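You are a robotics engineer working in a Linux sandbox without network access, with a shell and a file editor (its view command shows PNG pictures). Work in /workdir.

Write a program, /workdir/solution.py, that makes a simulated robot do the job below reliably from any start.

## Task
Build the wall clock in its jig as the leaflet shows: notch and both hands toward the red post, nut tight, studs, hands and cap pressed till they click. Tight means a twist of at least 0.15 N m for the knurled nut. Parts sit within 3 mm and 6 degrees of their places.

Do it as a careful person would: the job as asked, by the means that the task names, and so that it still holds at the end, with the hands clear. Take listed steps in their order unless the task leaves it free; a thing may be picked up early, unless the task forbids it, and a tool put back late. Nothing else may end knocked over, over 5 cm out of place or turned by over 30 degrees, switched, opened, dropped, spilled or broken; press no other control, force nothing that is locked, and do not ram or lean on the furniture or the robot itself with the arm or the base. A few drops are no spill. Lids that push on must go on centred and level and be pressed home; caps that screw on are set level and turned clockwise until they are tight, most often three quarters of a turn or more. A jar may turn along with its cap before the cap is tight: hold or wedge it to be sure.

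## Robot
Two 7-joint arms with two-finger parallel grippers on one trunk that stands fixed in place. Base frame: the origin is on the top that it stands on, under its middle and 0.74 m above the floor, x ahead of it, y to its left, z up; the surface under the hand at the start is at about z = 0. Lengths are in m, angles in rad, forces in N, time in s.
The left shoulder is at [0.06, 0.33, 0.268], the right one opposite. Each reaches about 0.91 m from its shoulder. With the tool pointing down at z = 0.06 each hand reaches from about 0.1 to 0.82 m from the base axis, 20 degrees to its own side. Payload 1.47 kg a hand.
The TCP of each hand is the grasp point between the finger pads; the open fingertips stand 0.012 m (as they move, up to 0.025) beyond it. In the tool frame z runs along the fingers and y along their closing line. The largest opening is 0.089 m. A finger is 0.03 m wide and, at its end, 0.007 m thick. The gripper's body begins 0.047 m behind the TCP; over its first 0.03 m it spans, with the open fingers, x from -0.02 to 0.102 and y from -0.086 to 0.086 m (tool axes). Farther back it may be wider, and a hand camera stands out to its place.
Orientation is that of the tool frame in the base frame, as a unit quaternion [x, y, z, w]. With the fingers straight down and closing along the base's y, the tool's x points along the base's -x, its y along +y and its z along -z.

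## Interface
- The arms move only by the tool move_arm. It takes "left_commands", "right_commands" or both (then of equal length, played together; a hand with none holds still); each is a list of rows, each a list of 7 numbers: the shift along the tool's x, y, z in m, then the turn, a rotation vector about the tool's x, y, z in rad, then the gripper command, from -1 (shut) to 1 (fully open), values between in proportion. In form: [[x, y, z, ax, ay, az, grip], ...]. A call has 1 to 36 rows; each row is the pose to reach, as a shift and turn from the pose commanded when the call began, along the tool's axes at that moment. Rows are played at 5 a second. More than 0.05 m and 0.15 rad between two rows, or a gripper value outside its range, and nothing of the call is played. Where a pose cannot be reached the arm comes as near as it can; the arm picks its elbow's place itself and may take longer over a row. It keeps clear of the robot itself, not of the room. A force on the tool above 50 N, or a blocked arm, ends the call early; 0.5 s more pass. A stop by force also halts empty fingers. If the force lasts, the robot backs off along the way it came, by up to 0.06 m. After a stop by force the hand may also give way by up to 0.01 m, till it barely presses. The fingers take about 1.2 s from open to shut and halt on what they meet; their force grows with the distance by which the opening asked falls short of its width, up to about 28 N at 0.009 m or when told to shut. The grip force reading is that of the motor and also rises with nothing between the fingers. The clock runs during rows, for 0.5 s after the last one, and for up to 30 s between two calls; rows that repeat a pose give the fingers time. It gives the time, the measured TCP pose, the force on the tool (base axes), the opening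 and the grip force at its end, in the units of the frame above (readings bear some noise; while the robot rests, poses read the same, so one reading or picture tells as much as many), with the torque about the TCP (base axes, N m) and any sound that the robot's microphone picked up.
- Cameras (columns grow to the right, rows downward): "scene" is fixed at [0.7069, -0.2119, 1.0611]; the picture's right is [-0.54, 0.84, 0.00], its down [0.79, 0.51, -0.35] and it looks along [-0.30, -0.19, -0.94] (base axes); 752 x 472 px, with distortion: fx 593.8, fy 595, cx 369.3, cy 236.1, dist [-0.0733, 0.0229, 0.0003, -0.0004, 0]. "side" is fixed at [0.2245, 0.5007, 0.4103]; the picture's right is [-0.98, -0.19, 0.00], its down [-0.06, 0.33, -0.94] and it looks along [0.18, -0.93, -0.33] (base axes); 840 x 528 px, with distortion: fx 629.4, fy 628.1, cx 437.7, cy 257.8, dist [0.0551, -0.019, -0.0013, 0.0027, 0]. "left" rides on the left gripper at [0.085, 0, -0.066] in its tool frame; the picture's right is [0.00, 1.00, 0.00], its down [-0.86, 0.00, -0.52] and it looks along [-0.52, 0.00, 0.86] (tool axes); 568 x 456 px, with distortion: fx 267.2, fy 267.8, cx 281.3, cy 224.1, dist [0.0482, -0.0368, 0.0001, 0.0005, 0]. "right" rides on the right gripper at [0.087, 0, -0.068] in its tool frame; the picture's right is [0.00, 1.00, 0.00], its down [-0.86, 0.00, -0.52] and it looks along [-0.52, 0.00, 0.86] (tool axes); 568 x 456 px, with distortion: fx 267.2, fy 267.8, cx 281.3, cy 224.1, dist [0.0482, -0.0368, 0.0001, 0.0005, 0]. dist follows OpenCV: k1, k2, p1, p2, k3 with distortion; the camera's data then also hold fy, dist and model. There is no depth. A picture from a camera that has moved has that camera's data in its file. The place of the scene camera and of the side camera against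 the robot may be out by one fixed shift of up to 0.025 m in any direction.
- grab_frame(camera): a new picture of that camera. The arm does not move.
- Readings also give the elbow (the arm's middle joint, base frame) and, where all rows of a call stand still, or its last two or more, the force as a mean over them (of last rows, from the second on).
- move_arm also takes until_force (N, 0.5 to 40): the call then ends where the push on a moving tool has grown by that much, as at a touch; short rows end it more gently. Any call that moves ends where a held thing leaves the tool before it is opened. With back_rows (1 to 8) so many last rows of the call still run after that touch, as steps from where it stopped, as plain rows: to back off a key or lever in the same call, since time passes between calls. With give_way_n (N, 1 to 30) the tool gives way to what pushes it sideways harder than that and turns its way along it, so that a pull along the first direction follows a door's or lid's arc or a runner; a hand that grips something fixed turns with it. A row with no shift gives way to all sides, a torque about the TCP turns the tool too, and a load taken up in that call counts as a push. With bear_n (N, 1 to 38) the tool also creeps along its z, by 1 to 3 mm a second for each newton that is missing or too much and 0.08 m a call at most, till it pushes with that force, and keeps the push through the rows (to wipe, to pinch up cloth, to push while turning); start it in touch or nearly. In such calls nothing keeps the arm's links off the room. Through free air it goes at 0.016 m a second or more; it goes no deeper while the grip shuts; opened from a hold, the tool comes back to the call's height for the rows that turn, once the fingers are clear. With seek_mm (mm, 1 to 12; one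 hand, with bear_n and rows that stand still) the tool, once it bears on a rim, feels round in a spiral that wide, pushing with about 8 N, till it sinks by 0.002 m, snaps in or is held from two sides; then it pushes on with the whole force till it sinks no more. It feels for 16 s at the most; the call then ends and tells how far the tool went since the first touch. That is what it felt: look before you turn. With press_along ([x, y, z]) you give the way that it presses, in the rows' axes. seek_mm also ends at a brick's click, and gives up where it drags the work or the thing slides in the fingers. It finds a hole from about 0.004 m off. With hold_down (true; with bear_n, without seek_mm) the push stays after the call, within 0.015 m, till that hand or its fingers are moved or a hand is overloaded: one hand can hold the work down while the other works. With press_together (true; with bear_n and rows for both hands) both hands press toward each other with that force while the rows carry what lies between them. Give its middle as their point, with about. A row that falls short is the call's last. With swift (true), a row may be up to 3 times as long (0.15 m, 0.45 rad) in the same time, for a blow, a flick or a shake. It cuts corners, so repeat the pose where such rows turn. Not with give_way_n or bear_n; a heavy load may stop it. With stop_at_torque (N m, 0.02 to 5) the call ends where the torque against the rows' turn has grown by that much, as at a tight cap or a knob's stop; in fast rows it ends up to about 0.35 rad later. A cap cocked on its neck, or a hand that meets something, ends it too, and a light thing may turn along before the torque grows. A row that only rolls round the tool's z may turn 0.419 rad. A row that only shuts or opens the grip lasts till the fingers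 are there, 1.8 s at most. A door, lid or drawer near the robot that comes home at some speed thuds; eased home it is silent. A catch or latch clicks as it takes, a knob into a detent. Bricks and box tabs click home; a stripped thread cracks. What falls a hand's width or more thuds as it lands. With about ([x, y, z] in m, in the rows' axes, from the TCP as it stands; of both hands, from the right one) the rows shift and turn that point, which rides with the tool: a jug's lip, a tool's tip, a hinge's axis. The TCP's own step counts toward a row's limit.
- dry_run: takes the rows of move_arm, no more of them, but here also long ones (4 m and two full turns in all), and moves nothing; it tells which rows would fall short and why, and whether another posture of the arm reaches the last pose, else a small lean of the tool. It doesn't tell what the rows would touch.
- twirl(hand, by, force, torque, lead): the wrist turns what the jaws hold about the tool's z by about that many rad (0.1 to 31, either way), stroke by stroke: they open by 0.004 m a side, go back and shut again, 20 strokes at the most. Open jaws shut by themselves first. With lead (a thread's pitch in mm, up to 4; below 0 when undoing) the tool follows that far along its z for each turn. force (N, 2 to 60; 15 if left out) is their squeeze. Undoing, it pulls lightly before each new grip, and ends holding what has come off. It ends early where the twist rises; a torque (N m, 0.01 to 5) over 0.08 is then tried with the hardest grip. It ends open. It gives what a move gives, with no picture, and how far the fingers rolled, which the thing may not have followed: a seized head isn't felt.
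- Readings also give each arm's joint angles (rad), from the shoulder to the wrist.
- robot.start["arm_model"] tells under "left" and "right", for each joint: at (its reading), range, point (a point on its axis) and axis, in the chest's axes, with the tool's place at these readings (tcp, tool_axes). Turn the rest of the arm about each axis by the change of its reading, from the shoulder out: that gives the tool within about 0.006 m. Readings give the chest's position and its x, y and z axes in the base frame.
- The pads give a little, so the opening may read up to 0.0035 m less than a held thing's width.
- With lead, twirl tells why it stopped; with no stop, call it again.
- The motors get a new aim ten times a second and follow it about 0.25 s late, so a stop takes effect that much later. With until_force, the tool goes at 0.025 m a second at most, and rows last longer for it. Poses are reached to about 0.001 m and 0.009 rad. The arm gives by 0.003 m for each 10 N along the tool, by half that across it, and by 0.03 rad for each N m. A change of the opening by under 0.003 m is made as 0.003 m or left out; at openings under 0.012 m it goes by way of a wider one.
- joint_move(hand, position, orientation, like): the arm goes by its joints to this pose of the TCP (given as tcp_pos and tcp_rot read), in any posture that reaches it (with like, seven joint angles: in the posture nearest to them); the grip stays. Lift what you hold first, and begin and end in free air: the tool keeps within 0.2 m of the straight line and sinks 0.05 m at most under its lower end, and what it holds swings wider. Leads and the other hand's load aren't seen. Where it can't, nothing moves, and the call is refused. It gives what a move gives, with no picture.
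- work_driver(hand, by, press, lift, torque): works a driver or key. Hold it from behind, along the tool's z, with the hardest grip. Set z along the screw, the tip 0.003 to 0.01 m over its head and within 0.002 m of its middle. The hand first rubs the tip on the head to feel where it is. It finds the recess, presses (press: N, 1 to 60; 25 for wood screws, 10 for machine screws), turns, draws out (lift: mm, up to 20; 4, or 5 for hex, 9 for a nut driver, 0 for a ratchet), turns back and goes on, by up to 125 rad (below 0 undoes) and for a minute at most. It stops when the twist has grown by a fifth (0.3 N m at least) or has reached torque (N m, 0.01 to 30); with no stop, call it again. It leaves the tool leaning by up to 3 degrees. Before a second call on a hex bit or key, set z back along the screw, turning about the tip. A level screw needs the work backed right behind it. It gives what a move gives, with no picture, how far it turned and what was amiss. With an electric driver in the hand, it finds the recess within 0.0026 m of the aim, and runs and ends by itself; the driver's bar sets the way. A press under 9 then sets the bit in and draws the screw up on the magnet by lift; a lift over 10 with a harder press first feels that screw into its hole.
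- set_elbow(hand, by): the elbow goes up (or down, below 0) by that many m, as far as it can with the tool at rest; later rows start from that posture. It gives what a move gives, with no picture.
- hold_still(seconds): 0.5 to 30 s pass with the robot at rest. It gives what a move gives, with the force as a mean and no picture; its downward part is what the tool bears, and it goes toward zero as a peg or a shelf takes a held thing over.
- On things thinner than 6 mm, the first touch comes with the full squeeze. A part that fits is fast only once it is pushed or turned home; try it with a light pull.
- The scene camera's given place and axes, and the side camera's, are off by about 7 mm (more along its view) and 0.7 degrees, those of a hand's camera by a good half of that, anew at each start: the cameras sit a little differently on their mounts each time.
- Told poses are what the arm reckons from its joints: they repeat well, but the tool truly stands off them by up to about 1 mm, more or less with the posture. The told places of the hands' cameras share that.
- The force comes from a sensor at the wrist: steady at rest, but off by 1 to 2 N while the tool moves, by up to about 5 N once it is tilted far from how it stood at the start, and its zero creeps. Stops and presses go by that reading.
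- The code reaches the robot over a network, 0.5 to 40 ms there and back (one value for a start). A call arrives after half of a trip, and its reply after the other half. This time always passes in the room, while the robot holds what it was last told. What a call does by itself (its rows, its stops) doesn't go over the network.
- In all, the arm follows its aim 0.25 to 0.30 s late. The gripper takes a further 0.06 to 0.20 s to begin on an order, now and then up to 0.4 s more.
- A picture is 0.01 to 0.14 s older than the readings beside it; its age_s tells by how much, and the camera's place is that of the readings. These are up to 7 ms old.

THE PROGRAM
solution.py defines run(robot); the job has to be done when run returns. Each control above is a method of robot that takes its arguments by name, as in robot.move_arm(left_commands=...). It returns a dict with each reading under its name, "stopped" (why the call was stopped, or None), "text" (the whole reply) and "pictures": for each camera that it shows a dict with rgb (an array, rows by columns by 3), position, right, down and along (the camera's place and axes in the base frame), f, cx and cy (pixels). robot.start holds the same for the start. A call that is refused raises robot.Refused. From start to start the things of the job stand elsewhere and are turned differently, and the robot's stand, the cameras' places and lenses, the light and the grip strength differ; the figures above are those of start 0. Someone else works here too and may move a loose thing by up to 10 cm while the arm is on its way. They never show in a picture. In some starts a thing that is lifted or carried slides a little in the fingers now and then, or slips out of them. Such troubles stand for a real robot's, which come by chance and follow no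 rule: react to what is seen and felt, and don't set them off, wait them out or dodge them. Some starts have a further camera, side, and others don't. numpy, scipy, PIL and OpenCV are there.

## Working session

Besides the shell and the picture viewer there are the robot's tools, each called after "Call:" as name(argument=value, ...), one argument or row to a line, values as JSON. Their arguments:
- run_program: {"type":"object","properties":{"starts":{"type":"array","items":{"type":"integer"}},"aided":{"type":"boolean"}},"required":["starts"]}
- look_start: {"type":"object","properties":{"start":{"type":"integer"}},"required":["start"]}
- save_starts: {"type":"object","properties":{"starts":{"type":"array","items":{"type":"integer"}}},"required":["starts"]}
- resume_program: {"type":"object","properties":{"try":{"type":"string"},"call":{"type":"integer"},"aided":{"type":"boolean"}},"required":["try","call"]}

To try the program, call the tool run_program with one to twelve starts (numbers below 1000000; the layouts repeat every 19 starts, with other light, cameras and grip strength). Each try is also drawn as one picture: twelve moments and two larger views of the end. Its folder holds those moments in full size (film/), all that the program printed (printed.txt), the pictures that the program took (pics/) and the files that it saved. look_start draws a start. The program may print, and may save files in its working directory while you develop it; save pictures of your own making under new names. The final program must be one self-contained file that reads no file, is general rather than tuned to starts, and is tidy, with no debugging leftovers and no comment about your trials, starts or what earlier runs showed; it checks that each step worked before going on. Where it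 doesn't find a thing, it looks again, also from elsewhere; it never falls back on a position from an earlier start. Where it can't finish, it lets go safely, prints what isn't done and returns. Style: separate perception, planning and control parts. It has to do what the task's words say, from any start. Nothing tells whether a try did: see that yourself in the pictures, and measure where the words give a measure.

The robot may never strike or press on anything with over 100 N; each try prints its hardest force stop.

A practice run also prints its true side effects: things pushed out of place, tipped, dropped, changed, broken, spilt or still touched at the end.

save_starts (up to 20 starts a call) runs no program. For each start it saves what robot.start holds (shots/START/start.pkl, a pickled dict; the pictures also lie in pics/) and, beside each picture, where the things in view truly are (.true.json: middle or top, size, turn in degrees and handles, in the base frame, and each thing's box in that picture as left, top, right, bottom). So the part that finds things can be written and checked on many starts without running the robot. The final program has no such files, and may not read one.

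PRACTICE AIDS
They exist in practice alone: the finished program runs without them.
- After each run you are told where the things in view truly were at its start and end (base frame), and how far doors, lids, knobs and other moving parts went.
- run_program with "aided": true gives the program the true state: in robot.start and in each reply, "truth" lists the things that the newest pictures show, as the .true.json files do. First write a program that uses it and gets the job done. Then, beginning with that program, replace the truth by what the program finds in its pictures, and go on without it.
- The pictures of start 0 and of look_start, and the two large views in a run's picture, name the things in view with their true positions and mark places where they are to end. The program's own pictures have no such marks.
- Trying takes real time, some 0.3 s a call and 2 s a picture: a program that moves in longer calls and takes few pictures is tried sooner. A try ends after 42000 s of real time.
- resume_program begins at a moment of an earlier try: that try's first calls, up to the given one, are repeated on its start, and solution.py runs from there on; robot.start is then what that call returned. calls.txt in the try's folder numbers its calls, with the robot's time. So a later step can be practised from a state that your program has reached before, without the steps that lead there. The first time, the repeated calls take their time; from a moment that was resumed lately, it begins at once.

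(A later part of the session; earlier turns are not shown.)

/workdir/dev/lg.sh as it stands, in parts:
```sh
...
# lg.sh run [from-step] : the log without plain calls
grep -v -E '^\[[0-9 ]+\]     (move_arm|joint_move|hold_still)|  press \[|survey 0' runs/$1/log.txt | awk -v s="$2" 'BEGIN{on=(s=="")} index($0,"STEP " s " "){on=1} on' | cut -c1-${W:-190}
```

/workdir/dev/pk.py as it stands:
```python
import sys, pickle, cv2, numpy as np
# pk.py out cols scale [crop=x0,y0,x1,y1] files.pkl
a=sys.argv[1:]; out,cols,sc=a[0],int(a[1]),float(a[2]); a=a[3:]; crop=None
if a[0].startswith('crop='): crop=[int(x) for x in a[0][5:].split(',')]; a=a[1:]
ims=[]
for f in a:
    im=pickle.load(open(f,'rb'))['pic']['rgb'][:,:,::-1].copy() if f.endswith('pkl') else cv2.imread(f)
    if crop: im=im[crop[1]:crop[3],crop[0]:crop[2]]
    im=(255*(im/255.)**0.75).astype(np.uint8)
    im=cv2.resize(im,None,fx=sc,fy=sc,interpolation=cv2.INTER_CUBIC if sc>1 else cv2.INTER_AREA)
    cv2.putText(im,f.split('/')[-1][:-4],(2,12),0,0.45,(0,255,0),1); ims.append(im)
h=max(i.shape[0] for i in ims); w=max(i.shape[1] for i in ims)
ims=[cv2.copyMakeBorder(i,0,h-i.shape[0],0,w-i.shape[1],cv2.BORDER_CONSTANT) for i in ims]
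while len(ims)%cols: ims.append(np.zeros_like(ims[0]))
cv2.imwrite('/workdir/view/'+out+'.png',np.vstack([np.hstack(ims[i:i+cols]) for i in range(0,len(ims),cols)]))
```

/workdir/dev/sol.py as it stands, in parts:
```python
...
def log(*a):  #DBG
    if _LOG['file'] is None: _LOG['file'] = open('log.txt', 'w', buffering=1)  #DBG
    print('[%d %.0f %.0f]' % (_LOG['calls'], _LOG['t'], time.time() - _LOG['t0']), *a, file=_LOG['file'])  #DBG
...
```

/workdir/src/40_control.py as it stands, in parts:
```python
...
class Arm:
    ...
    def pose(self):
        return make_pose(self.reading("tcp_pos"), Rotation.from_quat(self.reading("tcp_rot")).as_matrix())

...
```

Call:
run_program(
  starts=[2,3,5,7,15,17],
  aided=true,
)

```text
start 2: the program ran to its end; ended at 2710 s after 1742 calls; force stops 0; side effects: none; picture: runs/029_start2/film.png
truly, at the start (base frame, m): steel hanger middle [0.134, 0.032, 0.023], turned 132.0 degrees; rubber washer middle [0.269, 0.155, 0.024], turned -138.0 degrees; poured clock face middle [0.401, 0.435, 0.043], turned -130.0 degrees; brass washer middle [0.231, 0.12, 0.023], turned -138.0 degrees; knurled nut middle [0.258, 0.331, 0.005], turned -144.0 degrees; hour stud middle [0.424, 0.337, 0.006], turned 133.0 degrees; hour stud middle [0.366, 0.06, 0.006], turned 159.0 degrees; hour stud middle [0.184, -0.103, 0.006], turned 81.0 degrees; hour stud middle [0.177, 0.287, 0.006], turned 67.0 degrees; short hour hand middle [0.288, 0.096, 0.026], turned 132.0 degrees; long minute hand middle [0.199, 0.015, 0.026], turned 132.0 degrees; white cap middle [0.458, 0.296, 0.006], turned 39.0 degrees; leaflet middle [0.567, 0.049, 0.133], turned -136.0 degrees; drying stand middle [0.401, 0.435, 0.02],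 turned -130.0 degrees; clock movement middle [0.357, 0.251, 0.075], turned -135.0 degrees
truly, at the end (base frame, m): steel hanger middle [0.371, 0.235, 0.068], turned -135.0 degrees; rubber washer middle [0.355, 0.249, 0.07], turned -105.0 degrees; poured clock face middle [0.355, 0.25, 0.075], turned -134.0 degrees; brass washer middle [0.354, 0.249, 0.079], turned -100.0 degrees; knurled nut middle [0.353, 0.248, 0.084], turned -14.0 degrees; hour stud middle [0.366, 0.06, 0.006], turned 159.0 degrees; hour stud middle [0.184, -0.103, 0.006], turned 81.0 degrees; hour stud middle [0.177, 0.287, 0.006], turned 67.0 degrees; short hour hand middle [0.288, 0.096, 0.026], turned 132.0 degrees; long minute hand middle [0.199, 0.015, 0.026], turned 132.0 degrees; white cap middle [0.541, 0.322, 0.006], turned 39.0 degrees; drying stand middle [0.401, 0.435, 0.02], turned -130.0 degrees; clock movement middle [0.354, 0.248, 0.081], turned -135.0 degrees; white tip cap middle [0.664, 0.59, 0.025], turned -135.0 degrees; parts board middle [0.199, 0.084, 0.011], turned -138.0 degrees; navy tip cap middle [0.712, 0.575, 0.025], turned -135.0 degrees
SKIPPED tightening the nut the nut did not get tight
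SKIPPED hour stud 1 no stud could be taken
EXC

start 3: the program ran to its end; ended at 2732 s after 1774 calls; force stops 4, the hardest at 64 N; side effects: clock cap is still touched; picture: runs/029_start3/film.png
truly, at the start (base frame, m): steel hanger middle [0.217, 0.189, 0.023], turned 135.0 degrees; rubber washer middle [0.346, 0.318, 0.024], turned -135.0 degrees; poured clock face middle [0.686, 0.567, 0.043], turned -132.0 degrees; brass washer middle [0.31, 0.282, 0.023], turned -135.0 degrees; knurled nut middle [0.377, 0.059, 0.005], turned -84.0 degrees; hour stud middle [0.351, 0.484, 0.006], turned 160.0 degrees; hour stud middle [0.294, 0.098, 0.006], turned 28.0 degrees; hour stud middle [0.163, 0.356, 0.006], turned -148.0 degrees; hour stud middle [0.34, 0.421, 0.006], turned -33.0 degrees; short hour hand middle [0.368, 0.259, 0.026], turned 135.0 degrees; long minute hand middle [0.283, 0.174, 0.026], turned 135.0 degrees; white cap middle [0.437, 0.222, 0.006], turned 162.0 degrees; clock movement middle [0.463, 0.428, 0.075], turned -135.0 degrees; drying stand middle [0.686, 0.567, 0.02], turned -132.0 degrees; parts board middle [0.279, 0.244, 0.011], turned -135.0 degrees; leaflet middle [0.674, 0.19, 0.133], turned -145.0 degrees
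truly, at the end (base frame, m): steel hanger middle [0.478, 0.412, 0.062], turned -136.0 degrees; rubber washer middle [0.33, 0.303, 0.016], turned 43.0 degrees; poured clock face middle [0.463, 0.427, 0.068], turned -134.0 degrees; brass washer middle [0.463, 0.427, 0.072], turned 126.0 degrees; knurled nut middle [0.464, 0.426, 0.078], turned -40.0 degrees; hour stud middle [0.521, 0.371, 0.074], turned -172.0 degrees; hour stud middle [0.163, 0.356, 0.006], turned -148.0 degrees; hour stud middle [0.405, 0.483, 0.075], turned -101.0 degrees; short hour hand middle [0.476, 0.413, 0.09], turned -138.0 degrees; long minute hand middle [0.485, 0.407, 0.096], turned -134.0 degrees; white cap middle [0.464, 0.432, 0.108], turned 178.0 degrees; clock movement middle [0.464, 0.426, 0.077], turned -135.0 degrees; drying stand middle [0.686, 0.567, 0.02], turned -132.0 degrees; parts board middle [0.279, 0.244, 0.011], turned -135.0 degrees; leaflet middle [0.674, 0.19, 0.133], turned -145.0 degrees
SKIPPED the rubber washer the rubber washer is lost
SKIPPED hour stud 3 no stud could be taken
SKIPPED hour stud 4 no stud could be taken
EXC

start 5: the program ran to its end; ended at 2156 s after 1209 calls; force stops 0; side effects: clock mark on the floor; picture: runs/029_start5/film.png
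truly, at the start (base frame, m): steel hanger middle [0.338, -0.178, 0.023], turned 42.0 degrees; rubber washer middle [0.461, -0.314, 0.024], turned 132.0 degrees; poured clock face middle [0.716, -0.539, 0.043], turned 171.0 degrees; brass washer middle [0.426, -0.275, 0.023], turned 132.0 degrees; knurled nut middle [0.589, -0.248, 0.005], turned 95.0 degrees; hour stud middle [0.581, -0.336, 0.006], turned 40.0 degrees; hour stud middle [0.423, -0.032, 0.006], turned -125.0 degrees; hour stud middle [0.292, -0.32, 0.006], turned 85.0 degrees; hour stud middle [0.216, -0.295, 0.006], turned 170.0 degrees; short hour hand middle [0.401, -0.333, 0.026], turned 42.0 degrees; long minute hand middle [0.32, -0.243, 0.026], turned 42.0 degrees; white cap middle [0.323, -0.446, 0.006], turned 115.0 degrees; leaflet middle [0.258, -0.564, 0.133], turned 135.0 degrees; clock movement middle [0.534, -0.428, 0.075], turned 135.0 degrees; parts board middle [0.39, -0.243, 0.011], turned 132.0 degrees; drying stand middle [0.716, -0.539, 0.02], turned 171.0 degrees
truly, at the end (base frame, m): 
SKIPPED tightening the nut the nut did not get tight
SKIPPED hour stud 4 a stud was not found
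Not done: the stud at 12 o'clock: no click was heard
Not done: the stud at 3 o'clock: no click was heard

start 7: the program ran to its end; ended at 3212 s after 2178 calls; force stops 1, the hardest at 62 N; side effects: none; picture: runs/029_start7/film.png
truly, at the start (base frame, m): steel hanger middle [0.205, 0.104, 0.023], turned 135.0 degrees; rubber washer middle [0.335, 0.232, 0.024], turned -135.0 degrees; poured clock face middle [0.505, 0.538, 0.043], turned -166.0 degrees; brass washer middle [0.298, 0.196, 0.023], turned -135.0 degrees; knurled nut middle [0.26, -0.014, 0.005], turned -105.0 degrees; hour stud middle [0.131, 0.217, 0.006], turned 160.0 degrees; hour stud middle [0.372, 0.307, 0.016], turned -104.0 degrees; hour stud middle [0.072, 0.043, 0.006], turned -67.0 degrees; hour stud middle [0.069, 0.088, 0.006], turned -66.0 degrees; short hour hand middle [0.357, 0.173, 0.026], turned 135.0 degrees; long minute hand middle [0.271, 0.089, 0.026], turned 135.0 degrees; white cap middle [0.28, 0.349, 0.006], turned -16.0 degrees; clock movement middle [0.428, 0.322, 0.075], turned -135.0 degrees; leaflet middle [0.613, 0.092, 0.133], turned -141.0 degrees; parts board middle [0.268, 0.158, 0.011], turned -135.0 degrees
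truly, at the end (base frame, m): steel hanger middle [0.443, 0.307, 0.062], turned -135.0 degrees; rubber washer middle [0.427, 0.322, 0.064], turned -106.0 degrees; poured clock face middle [0.428, 0.323, 0.068], turned -135.0 degrees; brass washer middle [0.428, 0.323, 0.072], turned -106.0 degrees; knurled nut middle [0.428, 0.322, 0.078], turned -81.0 degrees; hour stud middle [0.131, 0.217, 0.006], turned 160.0 degrees; hour stud middle [0.429, 0.125, 0.006], turned -44.0 degrees; hour stud middle [0.072, 0.043, 0.006], turned -67.0 degrees; hour stud middle [0.069, 0.088, 0.006], turned -66.0 degrees; short hour hand middle [0.357, 0.173, 0.026], turned 135.0 degrees; long minute hand middle [0.271, 0.089, 0.026], turned 135.0 degrees; white cap middle [0.28, 0.349, 0.006], turned -16.0 degrees; clock movement middle [0.428, 0.322, 0.075], turned -135.0 degrees; parts board middle [0.268, 0.158, 0.011], turned -135.0 degrees; leaflet middle [0.613, 0.092, 0.133], turned -141.0 degrees; drying stand middle [0.505, 0.537, 0.02], turned -166.0 degrees
SKIPPED hour stud 1 no stud could be taken
SKIPPED hour stud 2 no stud could be taken
EXC

start 15: the program ran to its end; ended at 2207 s after 1564 calls; force stops 0; side effects: none; picture: runs/029_start15/film.png
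truly, at the start (base frame, m): steel hanger middle [0.237, -0.195, 0.023], turned 38.0 degrees; rubber washer middle [0.349, -0.339, 0.024], turned 128.0 degrees; poured clock face middle [0.673, -0.604, 0.043], turned 100.0 degrees; brass washer middle [0.317, -0.298, 0.023], turned 128.0 degrees; knurled nut middle [0.182, -0.339, 0.005], turned -138.0 degrees; hour stud middle [0.432, -0.343, 0.006], turned 112.0 degrees; hour stud middle [0.473, -0.53, 0.006], turned -35.0 degrees; hour stud middle [0.466, -0.08, 0.006], turned 55.0 degrees; hour stud middle [0.527, -0.224, 0.006], turned -79.0 degrees; short hour hand middle [0.288, -0.354, 0.026], turned 38.0 degrees; long minute hand middle [0.214, -0.259, 0.026], turned 38.0 degrees; white cap middle [0.289, -0.276, 0.02], turned 179.0 degrees; clock movement middle [0.463, -0.428, 0.075], turned 135.0 degrees; leaflet middle [0.374, -0.705, 0.133], turned 128.0 degrees; parts board middle [0.284, -0.264, 0.011], turned 128.0 degrees; drying stand middle [0.673, -0.604, 0.02], turned 100.0 degrees
truly, at the end (base frame, m): steel hanger middle [0.448, -0.443, 0.062], turned 133.0 degrees; rubber washer middle [0.463, -0.428, 0.064], turned 103.0 degrees; poured clock face middle [0.463, -0.427, 0.074], turned 122.0 degrees; brass washer middle [0.464, -0.428, 0.078], turned 128.0 degrees; knurled nut middle [0.182, -0.339, 0.005], turned -138.0 degrees; hour stud middle [0.531, -0.383, 0.073], turned 71.0 degrees; hour stud middle [0.507, -0.494, 0.082], turned 78.0 degrees; hour stud middle [0.397, -0.469, 0.088], turned 78.0 degrees; hour stud middle [0.421, -0.359, 0.079], turned -95.0 degrees; short hour hand middle [0.453, -0.441, 0.089], turned 143.0 degrees; long minute hand middle [0.446, -0.448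, 0.096], turned 141.0 degrees; white cap middle [0.463, -0.428, 0.106], turned 120.0 degrees; clock movement middle [0.463, -0.428, 0.075], turned 135.0 degrees; leaflet middle [0.374, -0.705, 0.133], turned 128.0 degrees; parts board middle [0.284, -0.264, 0.011], turned 128.0 degrees; drying stand middle [0.673, -0.604, 0.02], turned 100.0 degrees
SKIPPED putting the nut on no nut could be taken
SKIPPED tightening the nut the nut did not get tight
Not done: the stud at 12 o'clock: no click was heard
Not done: the stud at 9 o'clock: no click was heard
Not done: the stud at 3 o'clock: no click was heard
Not done: the stud at 6 o'clock: no click was heard

start 17: the program ran to its end; ended at 2837 s after 1876 calls; force stops 0; side effects: clock works was pushed out of place; picture: runs/029_start17/film.png
truly, at the start (base frame, m): steel hanger middle [0.189, -0.146, 0.023], turned 45.0 degrees; rubber washer middle [0.318, -0.276, 0.024], turned 135.0 degrees; poured clock face middle [0.645, -0.452, 0.043], turned 171.0 degrees; brass washer middle [0.281, -0.239, 0.023], turned 135.0 degrees; knurled nut middle [0.218, -0.308, 0.012], turned -19.0 degrees; hour stud middle [0.524, -0.327, 0.006], turned -161.0 degrees; hour stud middle [0.382, -0.458, 0.016], turned 86.0 degrees; hour stud middle [0.113, -0.25, 0.006], turned 24.0 degrees; hour stud middle [0.472, -0.128, 0.006], turned 107.0 degrees; short hour hand middle [0.259, -0.297, 0.026], turned 45.0 degrees; long minute hand middle [0.174, -0.212, 0.026], turned 45.0 degrees; white cap middle [0.364, -0.029, 0.006], turned 36.0 degrees; leaflet middle [0.22, -0.601, 0.133], turned 133.0 degrees; clock movement middle [0.428, -0.392, 0.075], turned 135.0 degrees; parts board middle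 [0.244, -0.209, 0.011], turned 135.0 degrees
truly, at the end (base frame, m): steel hanger middle [0.398, -0.423, 0.073], turned 135.0 degrees; rubber washer middle [0.319, -0.276, 0.024], turned 135.0 degrees; poured clock face middle [0.413, -0.407, 0.077], turned 135.0 degrees; brass washer middle [0.413, -0.407, 0.081], turned -23.0 degrees; knurled nut middle [0.413, -0.408, 0.087], turned -14.0 degrees; hour stud middle [0.47, -0.35, 0.075], turned -54.0 degrees; hour stud middle [0.382, -0.458, 0.016], turned 86.0 degrees; hour stud middle [0.113, -0.25, 0.006], turned 24.0 degrees; hour stud middle [0.358, -0.463, 0.091], turned 8.0 degrees; short hour hand middle [0.432, -0.373, 0.08], turned 130.0 degrees; long minute hand middle [0.174, -0.213, 0.026], turned 45.0 degrees; white cap middle [0.364, -0.029, 0.006], turned 36.0 degrees; parts board middle [0.244, -0.209, 0.011], turned 135.0 degrees; clock movement middle [0.413, -0.408, 0.086], turned 135.0 degrees; leaflet middle [0.22, -0.601, 0.133], turned 133.0 degrees
SKIPPED the rubber washer the rubber washer is lost
SKIPPED hour stud 3 no stud could be taken
SKIPPED hour stud 4 no stud could be taken
EXC
```

```bash
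cd /workdir; for s in 2 3 5 7 15 17; do echo "== $s"; grep -E 'TROUBLE|DROPPED|UNCLICKED|its limit|LINK CLOSE|WATCHDOG|Error' runs/029_start$s/log.txt | sed 's/^\(\[[0-9]*\) [0-9]* \([0-9]*\]\)/\1 \2/' | cut -c1-130 | awk '{k=$0; sub(/^\[[0-9 ]*\] /,"",k); if(k!=p) print; p=k}' | head -12; done
```

```text
== 2
[113 148] TROUBLE making room the fingers cannot get at a stud
[295 1029] TROUBLE tightening the nut the nut did not get tight
[569 1302] TROUBLE hour stud 1 no stud could be taken
[1384 2054] TROUBLE hour stud 2 no stud could be taken
[1742 2400] WATCHDOG
== 3
[4 5]     joint_move  p [ 169.7 -472.6  463.9] OFF [42.37 17.05 25.19] 0.265 F [0.2 0.2 0.2] w 88.8 stops so far: 1, the hardest a
[5 6]     joint_move  p [ 160.7 -480.6  463. ] OFF [172.86   1.68 -43.  ] 0.929 F [-0.3  0.2  0. ] w 85.6 stops so far: 2, the har
[6 7]     joint_move  p [ 137.9 -496.7  460.8] OFF [208.81   1.25 -40.8 ] 1.144 F [-0.3  0.5  0.2] w 85.6 stops so far: 3, the har
[7 7]     joint_move  p [ 115.8 -511.   463.4] OFF [183.88   9.71  -3.4 ] 1.005 F [ 0.1 -0.1  0.1] w 85.6 stops so far: 4, the har
[89 123] TROUBLE making room the stud has moved
[208 255] TROUBLE the rubber washer the rubber washer slipped out of the fingers
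[209 256] DROPPED rubber washer at [  -5.72 -160.39   57.82]
[217 262] TROUBLE the rubber washer the rubber washer is lost
[493 884] UNCLICKED the stud at 6 o'clock
[691 1097] TROUBLE hour stud 3 no stud could be taken
[1274 1731] TROUBLE hour stud 4 no stud could be taken
[1774 2400] WATCHDOG
== 5
[73 99] TROUBLE making room the nut has moved
[303 975] TROUBLE tightening the nut the nut did not get tight
[439 1218] UNCLICKED the stud at 12 o'clock
[630 1445] UNCLICKED the stud at 3 o'clock
[659 1469] TROUBLE hour stud 4 the stud slipped out of the fingers
[659 1469] DROPPED stud at [-173.74  -18.76  294.68]
[797 1618] TROUBLE in recover a stud was not found
[975 1825] TROUBLE hour stud 4 a stud was not found
== 7
[3 5]     joint_move  p [ 161.6 -532.   470.2] OFF [ 69.8  21.2 -50.2] 0.359 F [0. 0. 0.] w 88.8 stops so far: 1, the hardest at 6
[479 772] TROUBLE hour stud 1 no stud could be taken
[1158 1402] TROUBLE hour stud 2 no stud could be taken
[1840 2065] TROUBLE hour stud 3 no stud could be taken
[2178 2400] WATCHDOG
== 15
[516 588] TROUBLE putting the nut on no nut could be taken
[958 990] TROUBLE tightening the nut the nut did not get tight
[1088 1185] UNCLICKED the stud at 12 o'clock
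[1115 1204] TROUBLE hour stud 2 the stud slipped out of the fingers
[1116 1205] DROPPED stud at [-221.3   -64.71   48.25]
[1230 1346] UNCLICKED the stud at 9 o'clock
[1321 1455] UNCLICKED the stud at 3 o'clock
[1400 1566] UNCLICKED the stud at 6 o'clock
== 17
[99 128] TROUBLE making room the hand met something on its way to a part
[166 195] TROUBLE the rubber washer the fingers missed the rubber washer
[167 196] TROUBLE the rubber washer the rubber washer is lost
[255 299] TROUBLE putting the nut on the nut has moved
[519 861] UNCLICKED the stud at 6 o'clock
[732 1074] TROUBLE hour stud 3 no stud could be taken
[1363 1727] TROUBLE hour stud 4 no stud could be taken
[1868 2393] UNCLICKED hour hand
[1876 2400] WATCHDOG
```

```bash
cd /workdir && cat > dev/seg.sh <<'E'
#!/bin/bash
# seg.sh run from to [all]: log lines between call numbers
awk -v a=$2 -v b=$3 '{n=substr($1,2)+0} n>=a && n<=b' runs/$1/log.txt | { if [ -z "$4" ]; then grep -v -E '^\[[0-9 ]+\]     (move_arm|joint_move|hold_still)|  press \[|survey 0'; else cat; fi; } | sed -E 's/^\[([0-9]+) [0-9]+ [0-9]+\] */\1 /; s/ +/ /g; s/([0-9]\.[0-9]{3})[0-9]+/\1/g; s/; the commanded pose.*//; s/the force on the tool changed by as much as was asked/touch/; s/minus expected: //' | cut -c1-${W:-170}
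E
chmod +x dev/seg.sh; dev/seg.sh 029_start7 0 8 all; dev/seg.sh 029_start3 0 8 all; dev/seg.sh 029_start7 330 480 | head -30; python3 dev/pk.py a 2 0.9 runs/029_start7/film/00_0s.png runs/029_start3/film/00_0s.png; ls runs/029_start3/film
```

```text
0 STEP 0 finding the jig and the parts
0 jig 1.077 [0.43 0.32] -40.000
1 joint_move p [ 416.9 -221.1 642.7] F [-0.9 0.1 -0.4] w 88.8 
2 joint_move p [ 194.5 -473.6 517. ] F [0.2 0. 0.3] w 88.8 
3 joint_move p [ 161.6 -532. 470.2] OFF [ 69.8 21.2 -50.2] 0.359 F [0. 0. 0.] w 88.8 stops so far: 1, the hardest at 62 N | stopped (right hand): the force on the tool pa
3 POSTURE differs 0.365 [-1.014 -0.693 -0.003 1.918 -0.075 1.916 -2.342]
4 joint_move p [ 104. -576.4 419.9] F [0.1 0.2 0.1] w 88.8 stops so far: 1, the hardest at 62 N
5 move_arm p [368.1 386.8 335.2] F [-0.2 0.1 0. ] w 30.4 stops so far: 1, the hardest at 62 N
6 joint_move p [461.6 278.2 266.3] F [-0.1 -0.4 0.3] w 30.4 stops so far: 1, the hardest at 62 N
7 hold_still {'seconds': 0.5} p [461.6 278.2 266.1] F [-0.1 -0.3 0.2] w 30.4 stops so far: 1, the hardest at 62 N
 File "solution.py", line 2676, in run
 for shortfall in job.build(): print('Not done:', shortfall); log('NOT DONE', shortfall) #DBG
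 ~~~~~~~~~^^
 File "solution.py", line 2620, in build
 step()
 ~~~~^^
 File "solution.py", line 2542, in mount_stud
 self.fetch(STUD_BODY)
 ~~~~~~~~~~^^^^^^^^^^^
 File "solution.py", line 2378, in fetch
 if not self.still_there(item):
 ~~~~~~~~~~~~~~~~^^^^^^
 File "solution.py", line 2331, in still_there
 self.scout.look_for(item.body, item.centre)
 ~~~~~~~~~~~~~~~~~~~^^^^^^^^^^^^^^^^^^^^^^^^
 File "solution.py", line 2092, in look_for
 self.enter_items(self.survey((), low, high, sweep), low, high)
 ~~~~~~~~~~~^^^^^^^^^^^^^^^^^^^^^^
 File "solution.py", line 2032, in survey
 index = rig.go([[poses[pick]] for pick in picks], 0.015, -4 * gains[picks] / gains.max())
 File "solution.py", line 1798, in go
 arrived = self.arm.follow(route, chains[index][0])
 File "solution.py", line 1737, in follow
 self.call("joint_move", pose, hand=self.side, position=[*map(float, pose[:3, 3])],
 ~~~~~~~~~^^^^^^^^^^^^^^^^^^^^^^^^^^^^^^^^^^^^^^^^^^^^^^^^^^^^^^^^^^^^^^^^^^^^^^^^^
 orientation=[*map(float, Rotation.from_matrix(pose[:3, :3]).as_quat())],
 ^^^^^^^^^^^^^^^^^^^^^^^^^^^^^^^^^^^^^^^^^^^^^^^^^^^^^^^^^^^^^^^^^^^^^^^^
 like=[*map(float, stops[0])])
 ^^^^^^^^^^^^^^^^^^^^^^^^^^^^^
 File "solution.py", line 1626, in call
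 self.reply = getattr(self.robot, control)(**arguments)
 ~~~~~~~~~~~~~~~~~~~~~~~~~~~~^^^^^^^^^^^^^
 ~~~~~~~~~~~~^^
 nap()
 ~~~^^
 ~~~~~~~~~~~~~^^^^^^^^^^^^^^^^^^^^
KeyboardInterrupt

0 STEP 0 finding the jig and the parts
0 jig 0.939 [0.46 0.425] -40.000
1 joint_move p [ 442.4 -131.3 506. ] F [-0.2 0. 0.2] w 88.8 
2 joint_move p [ 371.9 -284.7 638.3] F [0. 0.1 0.3] w 88.8 
3 joint_move p [ 197.1 -436.3 417.3] F [-0.2 0.2 -0.1] w 88.8 
4 joint_move p [ 169.7 -472.6 463.9] OFF [42.37 17.05 25.19] 0.265 F [0.2 0.2 0.2] w 88.8 stops so far: 1, the hardest at 55 N | stopped (right hand): the force on the to
4 POSTURE differs 0.288 [-0.852 -0.817 0.042 1.99 -0.087 1.988 -2.443]
5 joint_move p [ 160.7 -480.6 463. ] OFF [172.86 1.68 -43. ] 0.929 F [-0.3 0.2 0. ] w 85.6 stops so far: 2, the hardest at 64 N | stopped (right hand): the force on the t
5 POSTURE differs 0.791 [-0.937 -0.853 0.049 2.019 -0.082 1.95 -2.454]
6 joint_move p [ 137.9 -496.7 460.8] OFF [208.81 1.25 -40.8 ] 1.144 F [-0.3 0.5 0.2] w 85.6 stops so far: 3, the hardest at 64 N | stopped (right hand): the force on the 
6 POSTURE differs 1.005 [-1.073 -0.88 0.031 2.046 -0.077 1.913 -2.468]
7 joint_move p [ 115.8 -511. 463.4] OFF [183.88 9.71 -3.4 ] 1.005 F [ 0.1 -0.1 0.1] w 85.6 stops so far: 4, the hardest at 64 N | stopped (right hand): the force on the t
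7 POSTURE differs 0.880 [-1.197 -0.867 0.019 2.035 -0.075 1.901 -2.457]
8 joint_move p [ 34.7 -453.1 486.2] F [0. 0.2 0.1] w 85.6 stops so far: 4, the hardest at 64 N
8 POSTURE differs 4.423 [-2.719 -1.098 0.122 1.991 0.3 2.131 2.063]
 File "solution.py", line 2676, in run
 for shortfall in job.build(): print('Not done:', shortfall); log('NOT DONE', shortfall) #DBG
 ~~~~~~~~~^^
 File "solution.py", line 2620, in build
 step()
 ~~~~^^
 File "solution.py", line 2518, in mount_cap
 self.thread(CAP)
 ~~~~~~~~~~~^^^^^
 File "solution.py", line 2422, in thread
 rig.insert(bench.shaft @ flat_pose(0, 0, turn, part.seat), search, SHAFT_TIP + 0.003, seek=part is not HANGER)
 ~~~~~~~~~~^^^^^^^^^^^^^^^^^^^^^^^^^^^^^^^^^^^^^^^^^^^^^^^^^^^^^^^^^^^^^^^^^^^^^^^^^^^^^^^^^^^^^^^^^^^^^^^^^^^^
 File "solution.py", line 1943, in insert
 arm.seek()
 ~~~~~~~~^^
 File "solution.py", line 1715, in seek
 self.play([self.aim] * 3, bear_n=5, seek_mm=3, press_along=[*map(float, -self.aim[2, :3])])
 ~~~~~~~~~^^^^^^^^^^^^^^^^^^^^^^^^^^^^^^^^^^^^^^^^^^^^^^^^^^^^^^^^^^^^^^^^^^^^^^^^^^^^^^^^^^
 File "solution.py", line 1643, in play
 return self.call("move_arm", poses[-1], **self.rows(poses), **options)
 ~~~~~~~~~^^^^^^^^^^^^^^^^^^^^^^^^^^^^^^^^^^^^^^^^^^^^^^^^^^^^^^
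 File "solution.py", line 1626, in call
 self.reply = getattr(self.robot, control)(**arguments)
 ~~~~~~~~~~~~~~~~~~~~~~~~~~~~^^^^^^^^^^^^^
 ~~~~~~~~~~~~^^
 nap()
 ~~~^^
 ~~~~~~~~~~~~~^^^^^^^^^^^^^^^^^^^^
KeyboardInterrupt

342 found stud [128.85 218.03 6.85] [-0.935 0.351 -0.038 ] 0.037
342 missing []
342 NO WAY 36 0
342 inspect stud 0 [ 0. 0. -1.85] [ 0. 0. -1.] 1.0
342 TRUTH hour stud tool [1.8 1. 2.3] jig [ 2.2 0.8 -2. ] yaw 70 tilt 92 180 [0.0, 0.012]
344 missing ['stud']
346 missing ['stud']
369 POSTURE differs 0.303 [ 0.803 -0.044 0.3 2.15 0.18 0.949 -1.093]
387 found stud [128.95 217.98 6.78] [-0.931 0.362 -0.040] 0.040
387 missing []
387 NO WAY 36 0
387 inspect stud 0 [ 0. 0. -1.78] [ 0. 0. -1.] 1.0
387 TRUTH hour stud tool [1.7 1. 2.3] jig [ 2.1 0.8 -2. ] yaw 70 tilt 92 180 [0.0, 0.012]
389 missing ['stud']
391 missing ['stud']
414 POSTURE differs 0.285 [ 0.817 -0.042 0.284 2.15 0.182 0.949 -1.096]
433 found stud [128.85 217.87 7.18] [-0.932 0.358 -0.041] 0.043
433 missing []
433 NO WAY 36 0
433 inspect stud 0 [ 0. 0. -2.18] [ 0. 0. -1.] 1.0
433 TRUTH hour stud tool [-0. 2.3 2. ] jig [ 2.1 0.9 -2. ] yaw 70 tilt 92 180 [0.0, 0.012]
435 missing ['stud']
437 missing ['stud']
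460 POSTURE differs 0.310 [ 0.792 -0.038 0.307 2.147 0.18 0.949 -1.091]
479 found stud [128.87 217.89 6.92] [-0.933 0.356 -0.039] 0.035
479 missing []
479 TROUBLE hour stud 1 no stud could be taken
479 NO WAY 36 0
479 inspect stud 0 [ 0. 0. -1.92] [ 0. 0. -1.] 1.0
479 TRUTH hour stud tool [-0. 2.3 2. ] jig [ 2.1 0.9 -2. ] yaw 70 tilt 92 180 [0.0, 0.012]
00_0s.png
01_59s.png
02_145s.png
03_228s.png
04_334s.png
05_620s.png
06_943s.png
07_1166s.png
08_1433s.png
09_1766s.png
10_2412s.png
11_2732s.png
```

View /workdir/view/a.png

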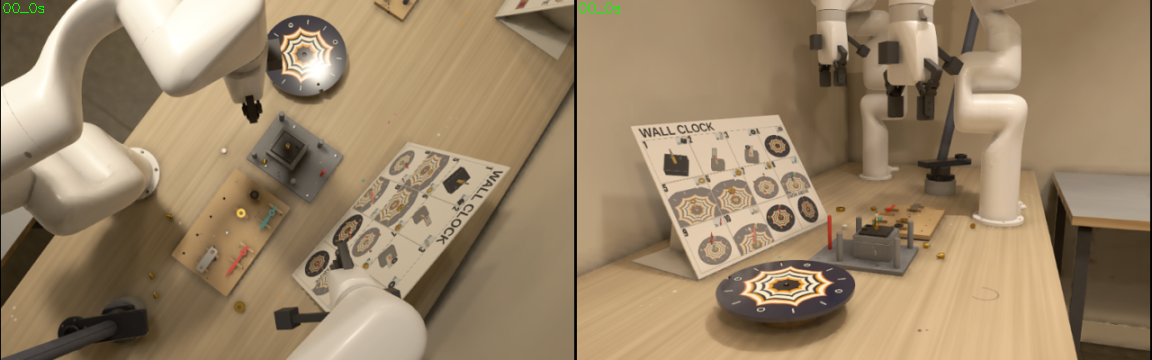

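```bash
cd /workdir && wc -l src/*.py
```

```text
   176 src/00_head.py
   182 src/10_models.py
   341 src/20_perception.py
   154 src/22_silhouettes.py
   192 src/24_search.py
   190 src/30_planning.py
   124 src/32_bench.py
   223 src/34_grasps.py
   179 src/40_control.py
   211 src/45_rig.py
   210 src/47_scout.py
   454 src/50_job.py
    42 src/60_debug.py
  2678 total
```

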